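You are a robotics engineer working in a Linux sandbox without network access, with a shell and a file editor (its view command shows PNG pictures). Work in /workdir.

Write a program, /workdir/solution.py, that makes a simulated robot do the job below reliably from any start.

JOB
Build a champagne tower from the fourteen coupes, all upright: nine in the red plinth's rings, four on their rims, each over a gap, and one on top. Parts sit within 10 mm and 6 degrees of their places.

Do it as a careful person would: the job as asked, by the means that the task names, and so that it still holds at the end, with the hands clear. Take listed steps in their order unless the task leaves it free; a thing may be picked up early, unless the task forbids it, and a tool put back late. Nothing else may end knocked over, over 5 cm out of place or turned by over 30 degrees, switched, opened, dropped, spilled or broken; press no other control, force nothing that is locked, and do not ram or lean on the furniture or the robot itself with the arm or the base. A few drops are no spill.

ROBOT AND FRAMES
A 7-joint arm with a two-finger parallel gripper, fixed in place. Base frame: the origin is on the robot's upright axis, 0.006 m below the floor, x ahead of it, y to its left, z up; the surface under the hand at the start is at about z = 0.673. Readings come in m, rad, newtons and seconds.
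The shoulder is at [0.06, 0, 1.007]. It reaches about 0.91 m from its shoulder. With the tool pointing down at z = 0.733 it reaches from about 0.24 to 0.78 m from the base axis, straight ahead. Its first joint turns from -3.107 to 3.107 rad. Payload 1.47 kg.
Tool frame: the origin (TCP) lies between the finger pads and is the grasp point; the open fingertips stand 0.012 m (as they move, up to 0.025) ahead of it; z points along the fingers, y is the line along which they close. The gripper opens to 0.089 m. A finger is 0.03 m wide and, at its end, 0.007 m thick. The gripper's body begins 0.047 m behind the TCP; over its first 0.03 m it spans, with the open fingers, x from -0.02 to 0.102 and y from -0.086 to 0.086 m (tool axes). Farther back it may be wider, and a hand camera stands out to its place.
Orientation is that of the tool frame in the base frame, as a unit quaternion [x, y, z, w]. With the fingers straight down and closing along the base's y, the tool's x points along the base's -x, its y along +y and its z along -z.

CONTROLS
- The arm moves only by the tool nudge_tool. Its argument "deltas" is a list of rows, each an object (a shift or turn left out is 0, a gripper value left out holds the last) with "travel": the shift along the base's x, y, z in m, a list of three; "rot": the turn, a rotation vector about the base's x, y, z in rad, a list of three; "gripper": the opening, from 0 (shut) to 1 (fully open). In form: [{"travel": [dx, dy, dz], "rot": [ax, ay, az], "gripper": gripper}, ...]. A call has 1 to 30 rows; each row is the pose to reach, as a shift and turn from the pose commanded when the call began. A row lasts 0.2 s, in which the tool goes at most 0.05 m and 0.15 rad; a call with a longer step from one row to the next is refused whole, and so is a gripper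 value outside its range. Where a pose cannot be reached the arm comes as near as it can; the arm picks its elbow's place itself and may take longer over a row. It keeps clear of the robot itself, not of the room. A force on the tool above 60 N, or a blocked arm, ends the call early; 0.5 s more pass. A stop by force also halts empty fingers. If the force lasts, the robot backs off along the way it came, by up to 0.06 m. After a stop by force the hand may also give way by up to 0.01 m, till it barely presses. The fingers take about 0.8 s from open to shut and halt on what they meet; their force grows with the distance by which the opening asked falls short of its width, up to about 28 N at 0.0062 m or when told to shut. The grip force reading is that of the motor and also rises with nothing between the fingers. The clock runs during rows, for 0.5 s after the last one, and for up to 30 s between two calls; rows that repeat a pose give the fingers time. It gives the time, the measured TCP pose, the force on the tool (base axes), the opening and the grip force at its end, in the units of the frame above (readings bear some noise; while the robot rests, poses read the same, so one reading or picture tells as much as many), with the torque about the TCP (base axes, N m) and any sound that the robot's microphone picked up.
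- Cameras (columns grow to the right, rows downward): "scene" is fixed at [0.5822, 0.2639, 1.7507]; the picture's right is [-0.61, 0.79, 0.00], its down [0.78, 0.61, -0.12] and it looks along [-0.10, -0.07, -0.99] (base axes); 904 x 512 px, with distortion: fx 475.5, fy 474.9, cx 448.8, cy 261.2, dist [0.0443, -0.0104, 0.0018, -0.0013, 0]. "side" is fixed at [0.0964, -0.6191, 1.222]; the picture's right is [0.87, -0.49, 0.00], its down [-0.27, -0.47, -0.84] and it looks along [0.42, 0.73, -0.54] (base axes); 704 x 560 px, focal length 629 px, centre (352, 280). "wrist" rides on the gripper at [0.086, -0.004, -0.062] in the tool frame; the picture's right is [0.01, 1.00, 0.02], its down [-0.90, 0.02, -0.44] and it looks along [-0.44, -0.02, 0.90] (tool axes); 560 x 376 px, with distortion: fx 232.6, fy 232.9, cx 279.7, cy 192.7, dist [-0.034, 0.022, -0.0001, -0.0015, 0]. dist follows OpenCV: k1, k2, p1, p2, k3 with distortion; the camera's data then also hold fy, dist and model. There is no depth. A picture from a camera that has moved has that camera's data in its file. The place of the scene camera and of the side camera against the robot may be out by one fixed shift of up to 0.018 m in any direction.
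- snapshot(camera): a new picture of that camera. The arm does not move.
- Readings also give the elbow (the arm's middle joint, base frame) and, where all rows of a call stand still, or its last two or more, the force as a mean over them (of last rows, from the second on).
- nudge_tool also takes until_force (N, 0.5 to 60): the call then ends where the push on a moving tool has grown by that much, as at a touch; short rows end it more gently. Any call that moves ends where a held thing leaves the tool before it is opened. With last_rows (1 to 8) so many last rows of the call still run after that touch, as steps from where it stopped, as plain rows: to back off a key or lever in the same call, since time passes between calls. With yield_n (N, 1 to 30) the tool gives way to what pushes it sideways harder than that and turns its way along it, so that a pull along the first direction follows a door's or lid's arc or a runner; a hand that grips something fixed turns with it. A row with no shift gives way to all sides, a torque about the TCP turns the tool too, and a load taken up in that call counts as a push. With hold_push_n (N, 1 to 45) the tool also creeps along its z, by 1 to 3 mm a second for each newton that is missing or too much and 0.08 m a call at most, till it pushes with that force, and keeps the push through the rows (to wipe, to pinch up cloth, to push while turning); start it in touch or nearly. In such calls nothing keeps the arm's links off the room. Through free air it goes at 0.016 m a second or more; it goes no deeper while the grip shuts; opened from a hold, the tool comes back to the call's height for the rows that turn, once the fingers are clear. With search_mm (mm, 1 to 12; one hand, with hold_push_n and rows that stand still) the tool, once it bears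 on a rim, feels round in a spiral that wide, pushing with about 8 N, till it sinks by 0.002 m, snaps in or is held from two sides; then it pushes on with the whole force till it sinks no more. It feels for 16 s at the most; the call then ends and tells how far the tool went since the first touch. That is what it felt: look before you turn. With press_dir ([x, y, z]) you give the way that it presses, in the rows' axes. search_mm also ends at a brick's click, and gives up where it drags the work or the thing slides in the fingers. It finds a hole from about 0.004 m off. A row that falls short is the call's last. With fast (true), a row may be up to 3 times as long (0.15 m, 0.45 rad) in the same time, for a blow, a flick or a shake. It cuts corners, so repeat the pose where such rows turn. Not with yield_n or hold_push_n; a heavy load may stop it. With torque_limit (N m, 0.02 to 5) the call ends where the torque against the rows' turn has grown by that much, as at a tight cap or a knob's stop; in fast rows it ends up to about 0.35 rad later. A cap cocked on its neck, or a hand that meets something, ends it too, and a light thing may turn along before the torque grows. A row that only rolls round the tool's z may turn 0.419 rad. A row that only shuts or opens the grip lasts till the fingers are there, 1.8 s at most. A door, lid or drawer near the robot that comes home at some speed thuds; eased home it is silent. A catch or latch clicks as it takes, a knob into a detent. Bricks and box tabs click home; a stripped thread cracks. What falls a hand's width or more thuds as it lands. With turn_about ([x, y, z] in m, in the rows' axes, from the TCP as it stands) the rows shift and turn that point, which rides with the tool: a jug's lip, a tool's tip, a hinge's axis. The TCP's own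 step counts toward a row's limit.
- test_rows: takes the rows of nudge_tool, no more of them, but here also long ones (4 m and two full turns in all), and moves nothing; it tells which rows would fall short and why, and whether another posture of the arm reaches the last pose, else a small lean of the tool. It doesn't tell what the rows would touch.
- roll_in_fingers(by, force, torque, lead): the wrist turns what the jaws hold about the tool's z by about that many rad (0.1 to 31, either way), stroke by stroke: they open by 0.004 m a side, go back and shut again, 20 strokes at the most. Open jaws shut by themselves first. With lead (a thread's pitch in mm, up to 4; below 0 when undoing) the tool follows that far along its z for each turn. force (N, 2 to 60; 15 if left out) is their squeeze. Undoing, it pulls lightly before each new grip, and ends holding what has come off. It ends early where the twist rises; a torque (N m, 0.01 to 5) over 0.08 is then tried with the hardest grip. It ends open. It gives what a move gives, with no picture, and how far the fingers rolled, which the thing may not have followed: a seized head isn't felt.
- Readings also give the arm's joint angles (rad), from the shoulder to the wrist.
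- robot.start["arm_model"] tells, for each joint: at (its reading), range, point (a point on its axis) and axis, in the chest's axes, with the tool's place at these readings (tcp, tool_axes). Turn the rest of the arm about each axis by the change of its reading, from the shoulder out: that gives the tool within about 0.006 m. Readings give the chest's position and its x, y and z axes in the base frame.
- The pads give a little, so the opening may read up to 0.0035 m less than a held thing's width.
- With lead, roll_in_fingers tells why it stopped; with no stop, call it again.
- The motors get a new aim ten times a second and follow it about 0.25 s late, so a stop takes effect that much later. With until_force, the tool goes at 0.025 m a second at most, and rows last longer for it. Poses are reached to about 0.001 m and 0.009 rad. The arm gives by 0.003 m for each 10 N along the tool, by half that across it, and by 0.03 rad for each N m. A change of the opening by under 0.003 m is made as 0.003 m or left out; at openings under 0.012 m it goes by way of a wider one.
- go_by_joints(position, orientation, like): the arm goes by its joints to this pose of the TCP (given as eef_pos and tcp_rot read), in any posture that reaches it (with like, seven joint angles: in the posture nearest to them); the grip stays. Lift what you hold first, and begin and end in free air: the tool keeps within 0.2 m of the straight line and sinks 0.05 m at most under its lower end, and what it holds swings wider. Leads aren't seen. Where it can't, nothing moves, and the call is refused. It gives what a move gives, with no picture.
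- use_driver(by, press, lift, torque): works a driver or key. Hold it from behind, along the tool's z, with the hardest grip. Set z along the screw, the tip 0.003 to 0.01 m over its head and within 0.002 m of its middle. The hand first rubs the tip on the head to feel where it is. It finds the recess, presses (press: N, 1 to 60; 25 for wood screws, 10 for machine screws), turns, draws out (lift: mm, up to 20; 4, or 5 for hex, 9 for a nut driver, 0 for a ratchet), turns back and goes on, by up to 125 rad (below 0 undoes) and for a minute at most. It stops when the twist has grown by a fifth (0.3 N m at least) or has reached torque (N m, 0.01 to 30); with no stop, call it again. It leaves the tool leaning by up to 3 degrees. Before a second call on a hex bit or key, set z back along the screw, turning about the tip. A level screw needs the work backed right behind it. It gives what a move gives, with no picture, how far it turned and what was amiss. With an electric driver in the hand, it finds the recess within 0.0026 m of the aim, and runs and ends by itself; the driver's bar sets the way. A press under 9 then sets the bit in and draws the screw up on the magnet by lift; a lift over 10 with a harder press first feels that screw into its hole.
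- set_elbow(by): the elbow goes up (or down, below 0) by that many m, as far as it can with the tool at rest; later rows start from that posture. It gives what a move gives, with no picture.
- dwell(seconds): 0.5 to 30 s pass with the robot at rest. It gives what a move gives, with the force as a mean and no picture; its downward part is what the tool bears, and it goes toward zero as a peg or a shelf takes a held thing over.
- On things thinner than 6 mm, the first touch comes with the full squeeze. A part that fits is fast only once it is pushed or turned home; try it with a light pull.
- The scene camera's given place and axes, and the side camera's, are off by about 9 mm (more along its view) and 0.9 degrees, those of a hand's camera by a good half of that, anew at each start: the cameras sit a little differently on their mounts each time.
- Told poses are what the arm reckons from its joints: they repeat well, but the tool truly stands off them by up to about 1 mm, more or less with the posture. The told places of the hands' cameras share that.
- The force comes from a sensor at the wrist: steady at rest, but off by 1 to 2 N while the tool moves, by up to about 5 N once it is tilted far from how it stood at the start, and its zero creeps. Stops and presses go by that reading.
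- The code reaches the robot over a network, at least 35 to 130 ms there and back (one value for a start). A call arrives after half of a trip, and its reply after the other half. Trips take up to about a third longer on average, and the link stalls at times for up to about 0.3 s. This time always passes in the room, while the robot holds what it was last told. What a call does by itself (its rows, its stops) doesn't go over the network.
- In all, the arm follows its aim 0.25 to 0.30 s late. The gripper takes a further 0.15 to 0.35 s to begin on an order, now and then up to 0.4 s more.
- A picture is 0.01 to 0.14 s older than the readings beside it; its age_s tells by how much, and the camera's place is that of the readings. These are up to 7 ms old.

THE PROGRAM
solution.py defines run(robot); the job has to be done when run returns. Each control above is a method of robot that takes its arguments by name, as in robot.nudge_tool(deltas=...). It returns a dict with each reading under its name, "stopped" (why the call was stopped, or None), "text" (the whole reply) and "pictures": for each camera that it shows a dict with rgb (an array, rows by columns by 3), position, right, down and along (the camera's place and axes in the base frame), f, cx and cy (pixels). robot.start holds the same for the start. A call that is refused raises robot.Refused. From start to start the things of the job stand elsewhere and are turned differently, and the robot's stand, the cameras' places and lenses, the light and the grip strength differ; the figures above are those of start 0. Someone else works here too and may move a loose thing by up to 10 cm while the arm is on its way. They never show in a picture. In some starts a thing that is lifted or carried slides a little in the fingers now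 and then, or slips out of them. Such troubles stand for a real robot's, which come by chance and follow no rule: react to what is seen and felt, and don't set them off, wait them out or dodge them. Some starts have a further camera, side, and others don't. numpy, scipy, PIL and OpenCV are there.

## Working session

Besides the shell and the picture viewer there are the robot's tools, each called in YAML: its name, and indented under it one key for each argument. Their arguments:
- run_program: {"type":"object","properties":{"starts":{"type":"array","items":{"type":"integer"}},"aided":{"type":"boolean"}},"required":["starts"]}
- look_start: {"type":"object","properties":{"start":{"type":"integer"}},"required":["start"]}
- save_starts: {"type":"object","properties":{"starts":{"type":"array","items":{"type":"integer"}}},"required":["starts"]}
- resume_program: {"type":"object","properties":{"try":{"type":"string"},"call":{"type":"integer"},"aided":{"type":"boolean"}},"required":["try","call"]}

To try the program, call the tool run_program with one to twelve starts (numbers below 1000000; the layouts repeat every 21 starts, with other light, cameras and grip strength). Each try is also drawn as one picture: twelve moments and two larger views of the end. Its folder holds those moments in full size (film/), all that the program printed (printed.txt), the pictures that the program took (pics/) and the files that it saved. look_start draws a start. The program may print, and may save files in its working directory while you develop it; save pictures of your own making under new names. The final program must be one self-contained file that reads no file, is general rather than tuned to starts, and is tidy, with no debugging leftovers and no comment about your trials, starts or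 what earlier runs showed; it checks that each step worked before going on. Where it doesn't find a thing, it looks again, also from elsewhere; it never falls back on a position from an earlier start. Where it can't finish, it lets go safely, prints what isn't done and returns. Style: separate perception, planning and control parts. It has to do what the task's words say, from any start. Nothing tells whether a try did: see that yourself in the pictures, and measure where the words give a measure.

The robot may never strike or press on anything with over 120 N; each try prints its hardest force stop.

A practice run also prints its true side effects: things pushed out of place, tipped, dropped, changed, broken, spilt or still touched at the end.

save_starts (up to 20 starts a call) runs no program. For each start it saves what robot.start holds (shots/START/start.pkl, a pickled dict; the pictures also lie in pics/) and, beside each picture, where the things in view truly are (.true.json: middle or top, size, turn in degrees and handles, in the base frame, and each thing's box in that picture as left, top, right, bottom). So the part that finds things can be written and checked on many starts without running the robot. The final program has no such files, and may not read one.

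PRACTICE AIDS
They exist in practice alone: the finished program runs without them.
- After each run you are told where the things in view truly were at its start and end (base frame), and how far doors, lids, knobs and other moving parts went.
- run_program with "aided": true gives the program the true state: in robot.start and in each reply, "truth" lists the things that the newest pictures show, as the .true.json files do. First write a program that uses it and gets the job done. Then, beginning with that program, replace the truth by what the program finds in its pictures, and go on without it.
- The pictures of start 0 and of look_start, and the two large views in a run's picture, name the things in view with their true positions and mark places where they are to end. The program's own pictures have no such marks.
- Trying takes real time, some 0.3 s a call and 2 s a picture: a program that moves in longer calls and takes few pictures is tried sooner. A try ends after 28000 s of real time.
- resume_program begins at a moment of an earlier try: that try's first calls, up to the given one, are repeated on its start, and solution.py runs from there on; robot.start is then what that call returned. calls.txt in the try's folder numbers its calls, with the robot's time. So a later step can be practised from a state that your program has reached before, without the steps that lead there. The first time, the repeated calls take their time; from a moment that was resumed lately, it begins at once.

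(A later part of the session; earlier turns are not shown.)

```bash
cd /workdir && cat mk.sh && wc -l src/*.py && cat src/a_common.py src/b_perception.py
```

```text
#!/bin/bash
cd /workdir; cat src/[a-e]_*.py > final.py; if [ "$1" = final ]; then cp final.py solution.py; else cat final.py src/z_debug.py $1 > solution.py; fi; python3 -m py_compile solution.py
   77 src/a_common.py
  329 src/b_perception.py
  244 src/c_planning.py
  108 src/d_control.py
  307 src/e_task.py
   49 src/z_debug.py
 1114 total
"""Builds a champagne tower of 9 + 4 + 1 coupes on the red plinth.

Perception calibrates the hand camera on the plinth's rings and fits a model of
the coupe to the edges in its pictures. Planning chooses where to pinch the
bowl's wall and how to hold the arm. Control moves the arm and checks each move.
The task part ties the three together.
"""
from dataclasses import dataclass, replace
from itertools import product

import cv2
import numpy as np
from scipy.optimize import least_squares
from scipy.spatial.transform import Rotation

UP = np.array([0.0, 0.0, 1.0])
COUPES = 14


class Setback(Exception):
    """A step did not work; another attempt may."""


# ------------------------------------------------------------------ geometry

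def turn(vector):
    return Rotation.from_rotvec(vector).as_matrix()


def turn_between(first, second):
    """The rotation vector that takes the axes `first` to the axes `second`."""
    return Rotation.from_matrix(second @ first.T).as_rotvec()


def unit(vector):
    return vector / np.linalg.norm(vector, axis=-1, keepdims=True)


def wrap(angle):
    return (angle + np.pi) % (2 * np.pi) - np.pi


def level(angle):
    """The level unit vector with this bearing."""
    return np.array([np.cos(angle), np.sin(angle), 0.0])


def apart(first, second):
    """The distance between points as seen from above."""
    return np.linalg.norm((np.asarray(first) - second)[..., :2], axis=-1)


def at_height(point, z):
    return np.array([point[0], point[1], z])


@dataclass(frozen=True, eq=False)
class Pose:
    place: np.ndarray
    axes: np.ndarray

    def __matmul__(self, other):
        return Pose(self.point(other.place), self.axes @ other.axes)

    def point(self, local):
        return self.place + np.asarray(local) @ self.axes.T

    def inverse(self):
        return Pose(-self.place @ self.axes, self.axes.T)

    def shifted(self, shift):
        return Pose(self.place + shift, self.axes)

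    def at_height(self, z):
        return Pose(at_height(self.place, z), self.axes)


# ---------------------------------------------------------------- perception

@dataclass(frozen=True)
class Circle:
    """A circle on a round thing, at a depth along its axis. It is sampled at
    `count` points; with a band it is a line of that half width, else an edge."""
    radius: float
    depth: float
    count: int
    weight: float
    band: float = 0.0


@dataclass(frozen=True, eq=False)
class Plinth:
    """The middle of its top, its turn, and the spacing of its rings."""
    centre: np.ndarray
    yaw: float
    pitch: float

    @property
    def circles(self):
        return (Circle(0.423 * self.pitch, 0.0, 24, 1.0, 0.016 * self.pitch),)

    def point(self, cells):
        """Points of the top, from complex numbers that count ring spacings."""
        spots = np.asarray(cells) * self.pitch * np.exp(1j * self.yaw)
        return self.centre + np.stack([spots.real, spots.imag, 0 * spots.real], -1)

    def distance(self, points):
        """How far points lie outside its edge, as seen from above."""
        local = (points - self.centre) @ turn(self.yaw * UP)
        return np.abs(local[..., :2]).max(-1) - 1.65 * self.pitch


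@dataclass(frozen=True)
class Shape:
    """A coupe's size. The coupes and the plinth are made in proportion."""
    pitch: float
    height: float

    @property
    def radius(self):
        return 0.4725 * self.pitch

    @property
    def plinth_height(self):
        return self.height / 6

    @property
    def circles(self):
        """Its rim, the top of its stem, the knob under the stem, and its foot."""
        p, h = self.pitch, self.height
        return (Circle(self.radius, 0.005 * h, 24, 0.45, 0.012 * p), Circle(0.086 * p, 0.438 * h, 8, 0.13),
                Circle(0.096 * p, 0.937 * h, 8, 0.14), Circle(0.3875 * p, 0.972 * h, 16, 0.28))


class View:
    """A picture with its camera's model, corrected by the calibration `error`:
    shift (3), turn (3), focal scale (1) and shift of the centre (2)."""

    def __init__(self, picture, error=np.zeros(9)):
        self.rgb = np.asarray(picture["rgb"])
        axes = np.column_stack([picture[k] for k in ("right", "down", "along")])
        self.told = Pose(np.array(picture["position"], float), Rotation.from_matrix(axes).as_matrix())
        self.told_focal = np.array([picture["f"], picture.get("fy", picture["f"])])
        self.told_centre = np.array([picture["cx"], picture["cy"]])
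        self.dist = np.array(picture.get("dist", np.zeros(5)), float)
        self.size = np.array(self.rgb.shape[1::-1])
        self.free = np.ones(self.rgb.shape[:2], np.float32)
        self.fields = {}
        self.correct(error)

    def correct(self, error):
        self.pose = self.told @ Pose(error[:3], turn(error[3:6]))
        self.focal = self.told_focal * (1 + error[6])
        self.centre = self.told_centre + error[7:9]
        return self

    def project(self, points):
        local = (points - self.pose.place) @ self.pose.axes
        depth = np.maximum(local[..., 2], 1e-3)
        x, y = local[..., 0] / depth, local[..., 1] / depth
        k1, k2, p1, p2, k3 = self.dist
        r = np.minimum(x * x + y * y, 2.5)
        gain = 1 + r * (k1 + r * (k2 + r * k3)) + np.clip(2 * (p1 * y + p2 * x), -0.1, 0.1)
        return np.stack([x * gain + p2 * r, y * gain + p1 * r], -1) * self.focal + self.centre

    def on_level(self, pixels, z):
        """Where the rays through these pixels meet the level plane at z."""
        bent = (np.asarray(pixels, float).reshape(-1, 1, 2) - self.centre) / self.focal
        flat = cv2.undistortPoints(bent, np.eye(3), self.dist)[:, 0]
        rays = np.column_stack([flat, np.ones(len(flat))]) @ self.pose.axes.T
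        return self.pose.place + rays * (z - self.pose.place[2]) / np.minimum(rays[:, 2:], -1e-3)

    def shows(self, points, margin=10):
        pixels = self.project(points)
        return np.all((pixels > margin) & (pixels < self.size - margin), axis=-1)

    def hide(self, corners):
        """Leaves out what lies behind the convex body with these corners."""
        pixels = np.clip(self.project(corners), -2000, 2000).astype(np.int32)
        cv2.fillConvexPoly(self.free, cv2.convexHull(pixels), 0)

    def edges(self, blur):
        """Per pixel: the colour gradient's doubled angle, as a vector of length
        up to 1, and whether the sight is free."""
        if not self.fields:
            image = np.sqrt(self.rgb.astype(np.float32) + 4)
            gx, gy = cv2.Scharr(image, -1, 1, 0), cv2.Scharr(image, -1, 0, 1)
            energy = (gx * gx + gy * gy).sum(2)
            gain = self.free / (np.sqrt(energy) + np.sqrt(1.5 * np.median(energy)) + 1e-3) ** 2
            self.fields[0] = np.dstack([gain * (gx * gx - gy * gy).sum(2), 2 * gain * (gx * gy).sum(2), self.free])
        if blur not in self.fields:
            self.fields[blur] = cv2.GaussianBlur(self.fields[0], (0, 0), blur)
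        return self.fields[blur]

    def match(self, outlines, blur):
        """For each outline: how much of it runs along edges, and how much is in sight."""
        pixels, normals, weights = outlines
        found = cv2.remap(self.edges(blur), pixels.real.astype(np.float32),
                          pixels.imag.astype(np.float32), cv2.INTER_LINEAR)
        doubled = normals * normals
        return (found[..., 0] * doubled.real + found[..., 1] * doubled.imag) @ weights, found[..., 2] @ weights


def red_patch(view):
    """The pixel in the middle of the largest red patch, or None."""
    red, green, blue = cv2.GaussianBlur(view.rgb, (0, 0), 1).astype(int).transpose(2, 0, 1)
    mask = (red > 1.2 * green + 10) & (red > blue) & (red - green > 1.5 * (green - blue))
    mask = cv2.morphologyEx(mask.astype(np.uint8), cv2.MORPH_CLOSE, np.ones((7, 7), np.uint8))
    mask = cv2.morphologyEx(mask, cv2.MORPH_OPEN, np.ones((11, 11), np.uint8))
    count, _, stats, middles = cv2.connectedComponentsWithStats(mask)
    return middles[1 + stats[1:, cv2.CC_STAT_AREA].argmax()] if count > 1 else None


def red_discs(view, z):
    """Round red areas inside bright lines, laid on the level z: x, y and radius."""
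    green = cv2.GaussianBlur(view.rgb[..., 1], (0, 0), 0.6)
    lines = cv2.morphologyEx(green, cv2.MORPH_TOPHAT, np.ones((9, 9), np.uint8))
    contours, tree = cv2.findContours((lines > 22).astype(np.uint8), cv2.RETR_CCOMP, cv2.CHAIN_APPROX_NONE)
    discs = []
    for index, contour in enumerate(contours):
        if tree[0, index, 3] < 0 or len(contour) < 30:
            continue
        pixels = contour[:, 0]
        inner = np.round(0.6 * pixels + 0.4 * pixels.mean(0)).astype(int)
        colour = np.median(view.rgb[inner[:, 1], inner[:, 0]], axis=0)
        points = view.on_level(pixels, z)[:, :2]
        terms = np.column_stack([2 * points, np.ones(len(points))])
        centre = np.linalg.lstsq(terms, (points ** 2).sum(1), rcond=None)[0][:2]
        radii = np.linalg.norm(points - centre, axis=1)
        if colour[0] > 1.1 * colour[1] and radii.std() < 0.04 * radii.mean():
            discs.append([*centre, radii.mean()])
    return np.reshape(discs, (-1, 3))


@dataclass(frozen=True, eq=False)
class RingSighting:
    """Rings in one view: their cells, their pixels, and the plinth that they
    would make if it had the usual size."""
    view: View
    cells: np.ndarray
    pixels: np.ndarray
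    plinth: Plinth

    def misfit(self, plinth):
        quarters = np.round((self.plinth.yaw - plinth.yaw) / (np.pi / 2))
        return self.view.project(plinth.point(self.cells * 1j ** quarters)) - self.pixels


def find_rings(view, pitch=0.08):
    """The plinth's 3 x 3 rings in this view, or None."""
    z = view.pose.place[2] - 1
    discs = red_discs(view, z)
    if len(discs) < 5:
        return None
    radius = np.median(discs[:, 2])
    spots = (discs[:, 0] + 1j * discs[:, 1])[np.abs(discs[:, 2] / radius - 1) < 0.15]
    steps = (spots[:, None] - spots).ravel()
    steps = steps[np.abs(np.abs(steps) / radius - 2.55) < 0.45]
    if len(steps) < 6:
        return None
    step = np.median(np.abs(steps)) * np.exp(0.25j * np.angle((steps ** 4).sum()))
    cells = (spots - spots[np.abs(spots - spots.mean()).argmin()]) / step
    on_grid = np.abs(cells - np.round(cells)) < 0.15
    cells, spots = np.round(cells[on_grid]), spots[on_grid]
    if len(cells) < 5 or np.ptp(cells.real) != 2 or np.ptp(cells.imag) != 2:
        return None
    cells -= complex(cells.real.min() + 1, cells.imag.min() + 1)
    pixels = view.project(np.column_stack([spots.real, spots.imag, np.full(len(spots), z)]))
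    middle, eye = (spots - cells * step).mean(), view.pose.place
    centre = eye + (np.array([middle.real, middle.imag, z]) - eye) * pitch / abs(step)
    return RingSighting(view, cells, pixels, Plinth(centre, np.angle(step), pitch))


def calibrate(sightings):
    """The plinth, the hand camera's error and the misfit left, in pixels."""
    usual_error = np.array([0.004] * 3 + [0.008] * 3 + [0.006, 1.5, 1.5])

    def misfit(x):
        plinth = Plinth(x[:3], x[3], x[4])
        for sighting in sightings:
            sighting.view.correct(x[5:])
        return np.concatenate([s.misfit(plinth).ravel() for s in sightings] + [0.5 * x[5:] / usual_error])

    first = sightings[-1].plinth
    fit = least_squares(misfit, np.r_[first.centre, first.yaw, first.pitch, np.zeros(9)],
                        loss="soft_l1", x_scale="jac")
    return Plinth(fit.x[:3], fit.x[3], fit.x[4]), fit.x[5:], np.median(np.abs(misfit(fit.x)))


def outlines(view, circles, tops, axes, detail=1):
    """The outlines of round things with these tops and axes: pixels and normals
    as complex numbers, a row for each thing, and a weight for each column."""
    axes = np.reshape(axes, (-1, 3))
    first = unit(np.cross(axes, [0.48, 0.64, 0.6]))
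    second = np.cross(axes, first)
    parts = []
    for circle in circles:
        angles = np.linspace(0, 2 * np.pi, circle.count * detail, endpoint=False)[:, None]
        spokes = first[:, None] * np.cos(angles) + second[:, None] * np.sin(angles)
        points = (tops - circle.depth * axes)[:, None] + circle.radius * spokes
        pixels = view.project(points) @ [1, 1j]
        normals = 1j * (np.roll(pixels, 1, 1) - np.roll(pixels, -1, 1))
        normals /= np.abs(normals) + 1e-9
        weights = np.full(len(angles), circle.weight / len(angles))
        if circle.band:
            width = circle.band * view.focal[0] / np.linalg.norm(points - view.pose.place, axis=-1)
            parts += [(pixels + s * normals * np.maximum(width, 0.8), normals, weights / 2) for s in (-1, 1)]
        else:
            parts.append((pixels, normals, weights))
    return [np.concatenate(part, axis=-1) for part in zip(*parts)]


def standing_support(views, shape, rims, blur, detail=1):
    """For upright coupes with these rims: the share of their outline that the views confirm."""
    sums = np.zeros((2, len(rims)))
    for view in views:
        shown = np.flatnonzero(view.shows(rims, -20) & (np.linalg.norm(rims - view.pose.place, axis=1) < 0.7))
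        for first in range(0, len(shown), 4000):
            part = shown[first:first + 4000]
            sums[:, part] += view.match(outlines(view, shape.circles, rims[part], UP, detail), blur)
    return sums[0] / np.maximum(sums[1], 0.5 * min(len(views), 3))


def ring_support(view, plinth, cells):
    """The share of these rings that the view confirms, and how many rings are in sight."""
    support, sight = view.match(outlines(view, plinth.circles, plinth.point(cells), UP, 2), 1.0)
    return support.sum() / max(sight.sum(), 0.1), sight.sum()


def square(half, step):
    """A level grid of shifts round the origin."""
    line = np.arange(-round(half / step), round(half / step) + 1) * step
    return np.stack(np.meshgrid(line, line, [0.0]), -1).reshape(-1, 3)


def fit_standing(views, shape, rim, reach=0.006):
    """The best place for an upright coupe within reach of this one, and its support."""
    for half, step, blur in ((reach, 0.0015, 1.0), (0.0018, 0.0003, 0)):
        rims = rim + square(half, step)
        support = standing_support(views, shape, rims, blur, 2)
        rim = rims[support.argmax()]
    return rim, support.max()


def strongest(rims, support, spacing, most):
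    """The best supported places, no two of them nearer than the spacing."""
    chosen = []
    while len(chosen) < most and len(rims):
        chosen.append(rims[support.argmax()])
        others = apart(rims, chosen[-1]) > spacing
        rims, support = rims[others], support[others]
    return chosen


def find_standing(views, shape, rims, most):
    """Upright coupes among the places `rims`: a list of (rim, support), best first."""
    peaks = strongest(rims, standing_support(views, shape, rims, 1.0), 1.6 * shape.radius, most)
    return sorted((fit_standing(views, shape, peak) for peak in peaks), key=lambda fit: -fit[1])


def measure_shape(views, plinth):
    """The coupes' size: the height at which the views agree best on those near the plinth."""
    def rims_at(spots, shape):
        return spots + (shape.height - shape.plinth_height) * UP

    def agreement(shape, spots, reach):
        return sum(fit_standing(views, shape, rims_at(spot, shape), reach)[1] for spot in spots)

    spots = plinth.centre + square(0.36, 0.005)
    spots = spots[plinth.distance(spots) > 0.02]
    shapes = [Shape(plinth.pitch, height) for height in np.arange(0.076, 0.13, 0.004)]
    support = np.max([standing_support(views, s, rims_at(spots, s), 1.5) for s in shapes[2::3]], axis=0)
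    spots = strongest(spots, support, plinth.pitch, 4)
    rough = max(shapes, key=lambda shape: agreement(shape, spots, 0.006))
    heights = rough.height + np.linspace(-0.003, 0.003, 13)
    return max((Shape(plinth.pitch, h) for h in heights), key=lambda shape: agreement(shape, spots, 0.006))


def fit_held(view, shape, rim, axis, pinch, spread):
    """The coupe in the fingers: the middle of its rim, its axis and its support.

    The search starts at this rim and axis, shifts the coupe and turns it about the
    pinched point; spread is the expected size of each (m, rad)."""
    random = np.random.default_rng(0)
    scale = np.repeat(spread, 3)

    def moved(x):
        turns = turn(x[:, 3:])
        return pinch + x[:, :3] + turns @ (rim - pinch), turns @ axis

    def search(blurs, width):
        mean, cover = np.zeros(6), np.diag((width * scale) ** 2)
        for blur in blurs:
            trials = random.multivariate_normal(mean, cover, 400)
            support, _ = view.match(outlines(view, shape.circles, *moved(trials), 2), blur)
            best = trials[np.argsort(support)[-30:]]
            mean, cover = best.mean(0), 0.15 * cover + np.cov(best.T)
        rims, axes = moved(mean[None])
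        support, sight = view.match(outlines(view, shape.circles, rims, axes, 3), 0)
        return support[0], sight[0], rims[0], axes[0]

    plans = (([4, 3, 2, 2, 1, 1, 0, 0, 0, 0], 1.0), ([2, 2, 1, 1, 1, 0, 0, 0, 0], 0.7), ([1, 1, 1, 0, 0, 0, 0], 0.3))
    support, sight, rim, axis = max((search(*plan) for plan in plans), key=lambda fit: fit[0])
    return rim, axis, support / max(sight, 0.5)
```

```bash
cd /workdir && cat src/c_planning.py src/d_control.py
```

```text
# ------------------------------------------------------------------ planning

FULL_OPENING = 0.089
PINCH_OPENING = 0.020
FINGERTIP = 0.024   # ahead of the TCP, with the fingers nearly shut
HEADROOM = 0.03     # kept between the rims and whatever passes over them
LEANS = np.radians([0, 15, 30, 40, 50, 56])

# Balls (x, y, z, radius) in the tool frame that cover the hand and its camera.
BODY = np.array([[0, -0.04, -0.06, 0.028], [0, 0.04, -0.06, 0.028], [0.088, 0, -0.07, 0.032],
                 [0, 0, -0.11, 0.055], [0, 0, -0.17, 0.05], [0, 0, -0.24, 0.06]])
FINGER = np.array([[x, y, z, r] for x in (-0.01, 0, 0.01)
                   for y, z, r in ((0.013, 0.019, 0.006), (0.017, 0.002, 0.008), (0.02, -0.02, 0.013))])


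def finger(side):
    return FINGER * [1, side, 1, 1]


def placed(pose, balls):
    return np.column_stack([pose.point(balls[:, :3]), balls[:, 3]])


def hand_axes(heading, lean=0.0):
    """Fingers down with the camera toward the heading, then leaning so that they point that way."""
    return turn(heading * UP) @ np.diag([1.0, -1.0, -1.0]) @ turn([0, lean, 0])


def clearance(balls, rims, radius):
    """The least gap between balls and upright coupes, taken as columns under their rims."""
    if not len(rims):
        return np.inf
    offsets = balls[:, None, :3] - np.asarray(rims)
    beside, above = np.linalg.norm(offsets[..., :2], axis=-1) - radius, offsets[..., 2]
    return (np.hypot(np.maximum(beside, 0), np.maximum(above, 0)) - balls[:, 3:]).min()


class Kinematics:
    """The arm's model; it solves for postures with the elbow up."""

    def __init__(self, start):
        model = start["arm_model"]
        chest = Pose(np.array(start["chest position"]), np.array(start["chest axes"]).T)
        self.rest, self.limits = np.array(model["at"]), np.array(model["range"])
        self.points, self.axes = chest.point(model["point"]), np.array(model["axis"]) @ chest.axes.T
        self.tool = chest @ Pose(np.array(model["tcp"]), np.array(model["tool_axes"]).T)
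        self.shoulder = self.points[1]

    def bearing(self, point):
        return np.arctan2(point[1] - self.shoulder[1], point[0] - self.shoulder[0])

    def twist(self, pose):
        """The hand's heading against the direction in which the arm reaches."""
        return wrap(np.arctan2(pose.axes[0, 1], -pose.axes[1, 1]) - self.bearing(pose.place))

    def wrist(self, pose):
        back, along = pose.point([0, 0, -0.247]), pose.axes[:, 2]
        outward = level(self.bearing(back))
        return back - 0.076 * unit(outward - along * (outward @ along))

    def stretch(self, pose):
        return np.linalg.norm(self.wrist(pose) - self.shoulder)

    def reaches(self, pose, limit=0.642):
        ahead = (self.wrist(pose) - self.shoulder) @ level(self.bearing(pose.place))
        return ahead > 0.1 and 0.15 < self.stretch(pose) < limit

    def forward(self, joints):
        """The tool's pose, and each joint's point and axis."""
        chain, points, axes = Pose(np.zeros(3), np.eye(3)), [], []
        for turned, point, axis in zip(turn(self.axes * (joints - self.rest)[:, None]), self.points, self.axes):
            points.append(chain.point(point))
            axes.append(chain.axes @ axis)
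            chain = chain @ Pose(point - turned @ point, turned)
        return chain @ self.tool, np.array(points), np.array(axes)

    def solve(self, pose):
        """Joint angles for the pose, or None."""
        joints = np.array([self.bearing(pose.place), 0.2, 0, 1.7, 0, 1.2, -self.twist(pose)])
        ease = np.array([1, 1, 0.15, 1, 0.6, 1, 1])
        for _ in range(80):
            tool, points, axes = self.forward(joints)
            error = np.r_[pose.place - tool.place, turn_between(tool.axes, pose.axes)]
            if np.linalg.norm(error) < 3e-4:
                within = np.all((joints > self.limits[:, 0] + 0.03) & (joints < self.limits[:, 1] - 0.03))
                return joints if within and abs(joints[4]) < 1.5 else None
            jacobian = np.hstack([np.cross(axes, tool.place - points), axes]).T * ease
            step = ease * (jacobian.T @ np.linalg.solve(jacobian @ jacobian.T + 1e-6 * np.eye(6), error))
            joints = joints + step * min(1, 0.25 / np.abs(step).max())
        return None

    def balls(self, joints, carried):
        """Balls that cover the arm, and those that ride with the tool."""
        tool, points, _ = self.forward(joints)
        links = np.vstack([np.linspace(points[1], points[3], 4)[2:], np.linspace(points[3], points[5], 7)[1:]])
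        return np.column_stack([links, np.full(len(links), 0.06)]), placed(tool, carried)


@dataclass(frozen=True)
class Grip:
    """A pinch on the bowl's wall: the hand's lean, and the side (tool y) on which the bowl is."""
    lean: float
    side: int

    def pose(self, rim, heading, shape):
        """The tool's pose, such that the finger inside the bowl bears evenly on both its edges."""
        axes, slope = hand_axes(heading, self.lean), np.tan(self.lean)
        depth = shape.height * (0.13 + 0.035 * min(1, self.lean / 0.3))
        behind, ahead = depth * slope, min(depth / max(slope, 1e-6), 0.03 * np.cos(self.lean))
        wall = rim - self.side * axes[:, 1] * (shape.radius - 0.0025)
        corner = wall - depth * UP - level(heading) * (ahead - behind) / 2
        return Pose(corner - axes @ [-0.015, 0, FINGERTIP], axes)


@dataclass(frozen=True)
class Approach:
    """One way to pinch a coupe where it stands or is to stand."""
    grip: Grip
    heading: float
    cost: float


@dataclass(frozen=True)
class Slot:
    """A place in the tower: its tier, and its cell in ring spacings."""
    tier: int
    cell: complex

    def rim(self, plinth, shape):
        """The bowls nearly touch, so the coupes use some of the play that the rings leave."""
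        return plinth.point(1.018 * self.cell) + (self.tier + 1) * shape.height * UP


SLOTS = [Slot(tier, complex(i, j) - (2 - tier) * (0.5 + 0.5j))
         for tier in range(3) for i in range(3 - tier) for j in range(3 - tier)]


class Planner:
    """Chooses grips, routes and viewpoints. `rims` are always the coupes to keep clear of."""

    def __init__(self, kinematics, shape, floor):
        self.kinematics, self.shape, self.floor = kinematics, shape, floor

    def over(self, rim, rims):
        """How far a coupe has to rise from this place to pass over its neighbours."""
        tops = [other[2] for other in rims if apart(other, rim) < 3.5 * self.shape.radius and other[2] < rim[2] + 0.03]
        return max(0.0, max(tops + [self.floor]) + self.shape.height - rim[2]) + HEADROOM

    def approach(self, rim, grip, rims, limit):
        """The best heading for this grip at this place, or None."""
        arm, radius, lift = self.kinematics, self.shape.radius, self.over(rim, rims) * UP
        options = []
        for twist in np.radians(np.arange(-130, 131, 10)):
            heading = arm.bearing(rim) + twist
            pose = grip.pose(rim, heading, self.shape)
            if abs(twist) * grip.lean > 0.55 or not all(arm.reaches(p, limit) for p in (pose, pose.shifted(lift))):
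                continue
            finger_room = clearance(placed(pose, finger(-grip.side)), rims, radius)
            body_room = clearance(placed(pose, BODY), rims, radius)
            if finger_room < 0.003 or body_room < 0.012:
                continue
            stretches = arm.stretch(pose), arm.stretch(pose.shifted(lift))
            camera_out = apart(pose.point(BODY[2, :3]), arm.shoulder)
            excess = np.maximum([0.014 - finger_room, 0.035 - body_room, max(stretches) - 0.59,
                                 0.22 - min(stretches), camera_out - 0.7, 0.3 - camera_out], 0)
            cost = excess @ [60, 20, 10, 10, 3, 5] + 0.04 * abs(twist) + 0.5 * grip.lean * (1 + abs(twist))
            options.append((cost, heading, pose))
        for cost, heading, pose in sorted(options, key=lambda option: option[0])[:6]:
            low, high = arm.solve(pose), arm.solve(pose.shifted(lift))
            if low is None or high is None or np.abs(low - high).max() > 0.8:
                continue
            if clearance(arm.balls(low, BODY)[0], rims, radius) > 0.015:
                return Approach(grip, heading, cost)
        return None

    def transfer(self, source, target, rims):
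        """The approaches at both ends of the best way to move a coupe, or None."""
        pairs = []
        for lean, side in product(LEANS, (1, -1)):
            if pairs and lean > min(a.cost + b.cost for a, b in pairs):
                break
            take = self.approach(source, Grip(lean, side), rims, 0.642)
            leave = take and self.approach(target, Grip(lean, side), rims, 0.625)
            if leave:
                pairs.append((take, leave))
        return min(pairs, key=lambda pair: pair[0].cost + pair[1].cost, default=None)

    def urgency(self, rim, plinth):
        """Coupes that are far off, behind the plinth or beside it should go while the tower is low."""
        shoulder = self.kinematics.shoulder
        under_arm = apart(np.linspace(shoulder, rim, 20), plinth.centre).min()
        reach = apart(rim, shoulder)
        return 3 * max(0, reach - 0.66) + max(0, 0.3 - under_arm) + max(0, 0.3 - reach) + 0.1 * reach

    def next_slot(self, free, plinth):
        """The lowest tier first and its far end first, which leaves the near side to the fingers."""
        return min(free, key=lambda s: (s.tier, -apart(plinth.point(s.cell), self.kinematics.shoulder)))

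    def room(self, joints, carried, rims):
        links, tool = self.kinematics.balls(joints, carried)
        return min(clearance(np.vstack([links, tool]), rims, self.shape.radius),
                   (tool[:, 2] - tool[:, 3]).min() - self.floor)

    def raised(self, pose, z):
        """The pose at this height or above, drawn in as far as the arm needs."""
        pose = pose.at_height(max(z, pose.place[2]))
        for _ in range(30):
            if self.kinematics.stretch(pose) < 0.645:
                break
            pose = pose.shifted(-0.01 * level(self.kinematics.bearing(pose.place)))
        return pose

    def route(self, start, goal, load, rims):
        """Two poses, over the start and over the goal, between which the joints can swing freely."""
        carried = np.vstack([BODY, finger(1), finger(-1), load])
        ends = [self.kinematics.solve(pose) for pose in (start, goal)]
        if ends[1] is None:
            return None
        least = min([0.025] + [self.room(end, carried, rims) for end in ends if end is not None]) - 0.004
        for z in min(start.place[2], goal.place[2]) + np.arange(0, 0.5, 0.02):
            tops = self.raised(start, z), self.raised(goal, z)
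            corners = [self.kinematics.solve(top) for top in tops]
            if any(corner is None for corner in corners):
                continue
            corners = [joints for joints in (ends[0], *corners, ends[1]) if joints is not None]
            path = np.vstack([np.linspace(a, b, int(np.abs(b - a).max() / 0.04) + 2)
                              for a, b in zip(corners, corners[1:])])
            if all(self.room(joints, carried, rims) > least for joints in path):
                return tops
        return None

    def viewpoint(self, mount, target, twist, leans, distance, rims):
        """A free pose from which the hand camera looks at the target, or None."""
        sight = unit(mount.axes @ [0, -0.12, 1])
        hand = np.vstack([BODY, finger(1), finger(-1)])
        for lean, further in product(leans, (0, 0.08)):
            axes = hand_axes(self.kinematics.bearing(target) + np.radians(twist), np.radians(lean))
            pose = Pose(target - axes @ (mount.place + (distance + further) * sight), axes)
            joints = self.kinematics.solve(pose) if self.kinematics.reaches(pose, 0.63) else None
            if joints is not None and joints[3] < 2.8 and self.room(joints, hand, rims) > HEADROOM:
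                return pose
        return None


# ------------------------------------------------------------------- control

class Arm:
    """Moves the tool and keeps track of the pose that is commanded."""

    def __init__(self, robot):
        self.robot, self.reading = robot, robot.start
        self.kinematics = Kinematics(robot.start)
        self.aim = self.pose

    @property
    def pose(self):
        return Pose(np.array(self.reading["eef_pos"]), Rotation.from_quat(self.reading["tcp_rot"]).as_matrix())

    @property
    def opening(self):
        return self.reading["opening"]

    @property
    def pinching(self):
        return 0.002 < self.opening < 0.014

    def arrived(self, goal):
        """Tells whether the last call reached its goal, and takes up where it left the arm."""
        near = (np.linalg.norm(self.pose.place - goal.place) < 0.004
                and np.linalg.norm(turn_between(self.pose.axes, goal.axes)) < 0.03)
        there = near and not self.reading["stopped"]
        self.aim = goal if there else self.pose
        return there

    def follow(self, poses, opening=None, **options):
        for first in range(0, len(poses), 30):
            part = poses[first:first + 30]
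            rows = [{"travel": (pose.place - self.aim.place).tolist(),
                     "rot": turn_between(self.aim.axes, pose.axes).tolist()} for pose in part]
            if opening is not None:
                rows[0]["gripper"] = opening / FULL_OPENING
            self.reading = self.robot.nudge_tool(deltas=rows, **options)
            if not self.arrived(part[-1]):
                return False
        return True

    @staticmethod
    def line(start, goal, step):
        shift, rotation = goal.place - start.place, turn_between(start.axes, goal.axes)
        count = int(max(np.linalg.norm(shift) / step, np.linalg.norm(rotation) / 0.1)) + 1
        return [Pose(start.place + t * shift, turn(t * rotation) @ start.axes) for t in np.arange(1, count + 1) / count]

    def move(self, goal, step=0.03):
        if not self.follow(self.line(self.aim, goal, step) + [goal]):
            raise Setback(f"a move ended early ({self.reading['stopped'] or 'out of reach'})")

    def feel(self, poses, force):
        """Follows the poses until something pushes back; tells whether it did."""
        if not self.follow(poses, until_force=force) and not self.reading["stopped"]:
            raise Setback("a move ended early (out of reach)")
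        return bool(self.reading["stopped"])

    def swing(self, goal):
        """A long move by the joints, which keeps the elbow up; along an arc if that is refused."""
        try:
            self.reading = self.robot.go_by_joints(
                position=goal.place.tolist(), orientation=Rotation.from_matrix(goal.axes).as_quat().tolist(),
                like=self.kinematics.solve(goal).tolist())
            there = self.arrived(goal)
        except self.robot.Refused:
            there = self.follow(self.arc(goal))
        if not there:
            raise Setback(f"a move ended early ({self.reading['stopped'] or 'out of reach'})")

    def arc(self, goal):
        """Poses round the robot's axis that turn the hand the way that its last joint allows."""
        arm, start = self.kinematics, self.aim
        sweep = arm.bearing(goal.place) - arm.bearing(start.place)
        spin = sweep + arm.twist(goal) - arm.twist(start)
        shift = (goal.place - arm.shoulder) @ turn(sweep * UP) - (start.place - arm.shoulder)
        rest = turn_between(start.axes, turn(-spin * UP) @ goal.axes)
        count = int(max((np.linalg.norm(shift) + 0.9 * abs(sweep)) / 0.04, (abs(spin) + np.linalg.norm(rest)) / 0.12)) + 1
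        return [Pose(arm.shoulder + turn(t * sweep * UP) @ (start.place - arm.shoulder + t * shift),
                     turn(t * spin * UP) @ turn(t * rest) @ start.axes) for t in np.arange(1, count + 1) / count] + [goal]

    def set_opening(self, opening):
        self.follow([self.aim] * 2, opening)

    def rest(self):
        self.reading = self.robot.dwell(seconds=0.5)


class HandCamera:
    """Takes calibrated views in which the fingers are masked."""

    def __init__(self, arm):
        self.arm, self.error = arm, np.zeros(9)
        self.mount = arm.pose.inverse() @ View(arm.reading["pictures"]["wrist"]).told

    def tool(self, view):
        return view.told @ self.mount.inverse()

    def look(self):
        view = View(self.arm.robot.snapshot(camera="wrist")["pictures"]["wrist"], self.error)
        inner = self.arm.opening / 2
        tip = FINGERTIP + 0.002 - 0.012 * (self.arm.opening / FULL_OPENING) ** 2
        for side, (thickness, back) in product((1, -1), ((0.008, 0), (0.014, 0.018), (0.022, 0.04))):
            corners = product((-0.016, 0.016), (side * (inner - 0.001), side * (inner + thickness)), (tip - back, -0.04))
            view.hide(self.tool(view).point(list(corners)))
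        return view
```

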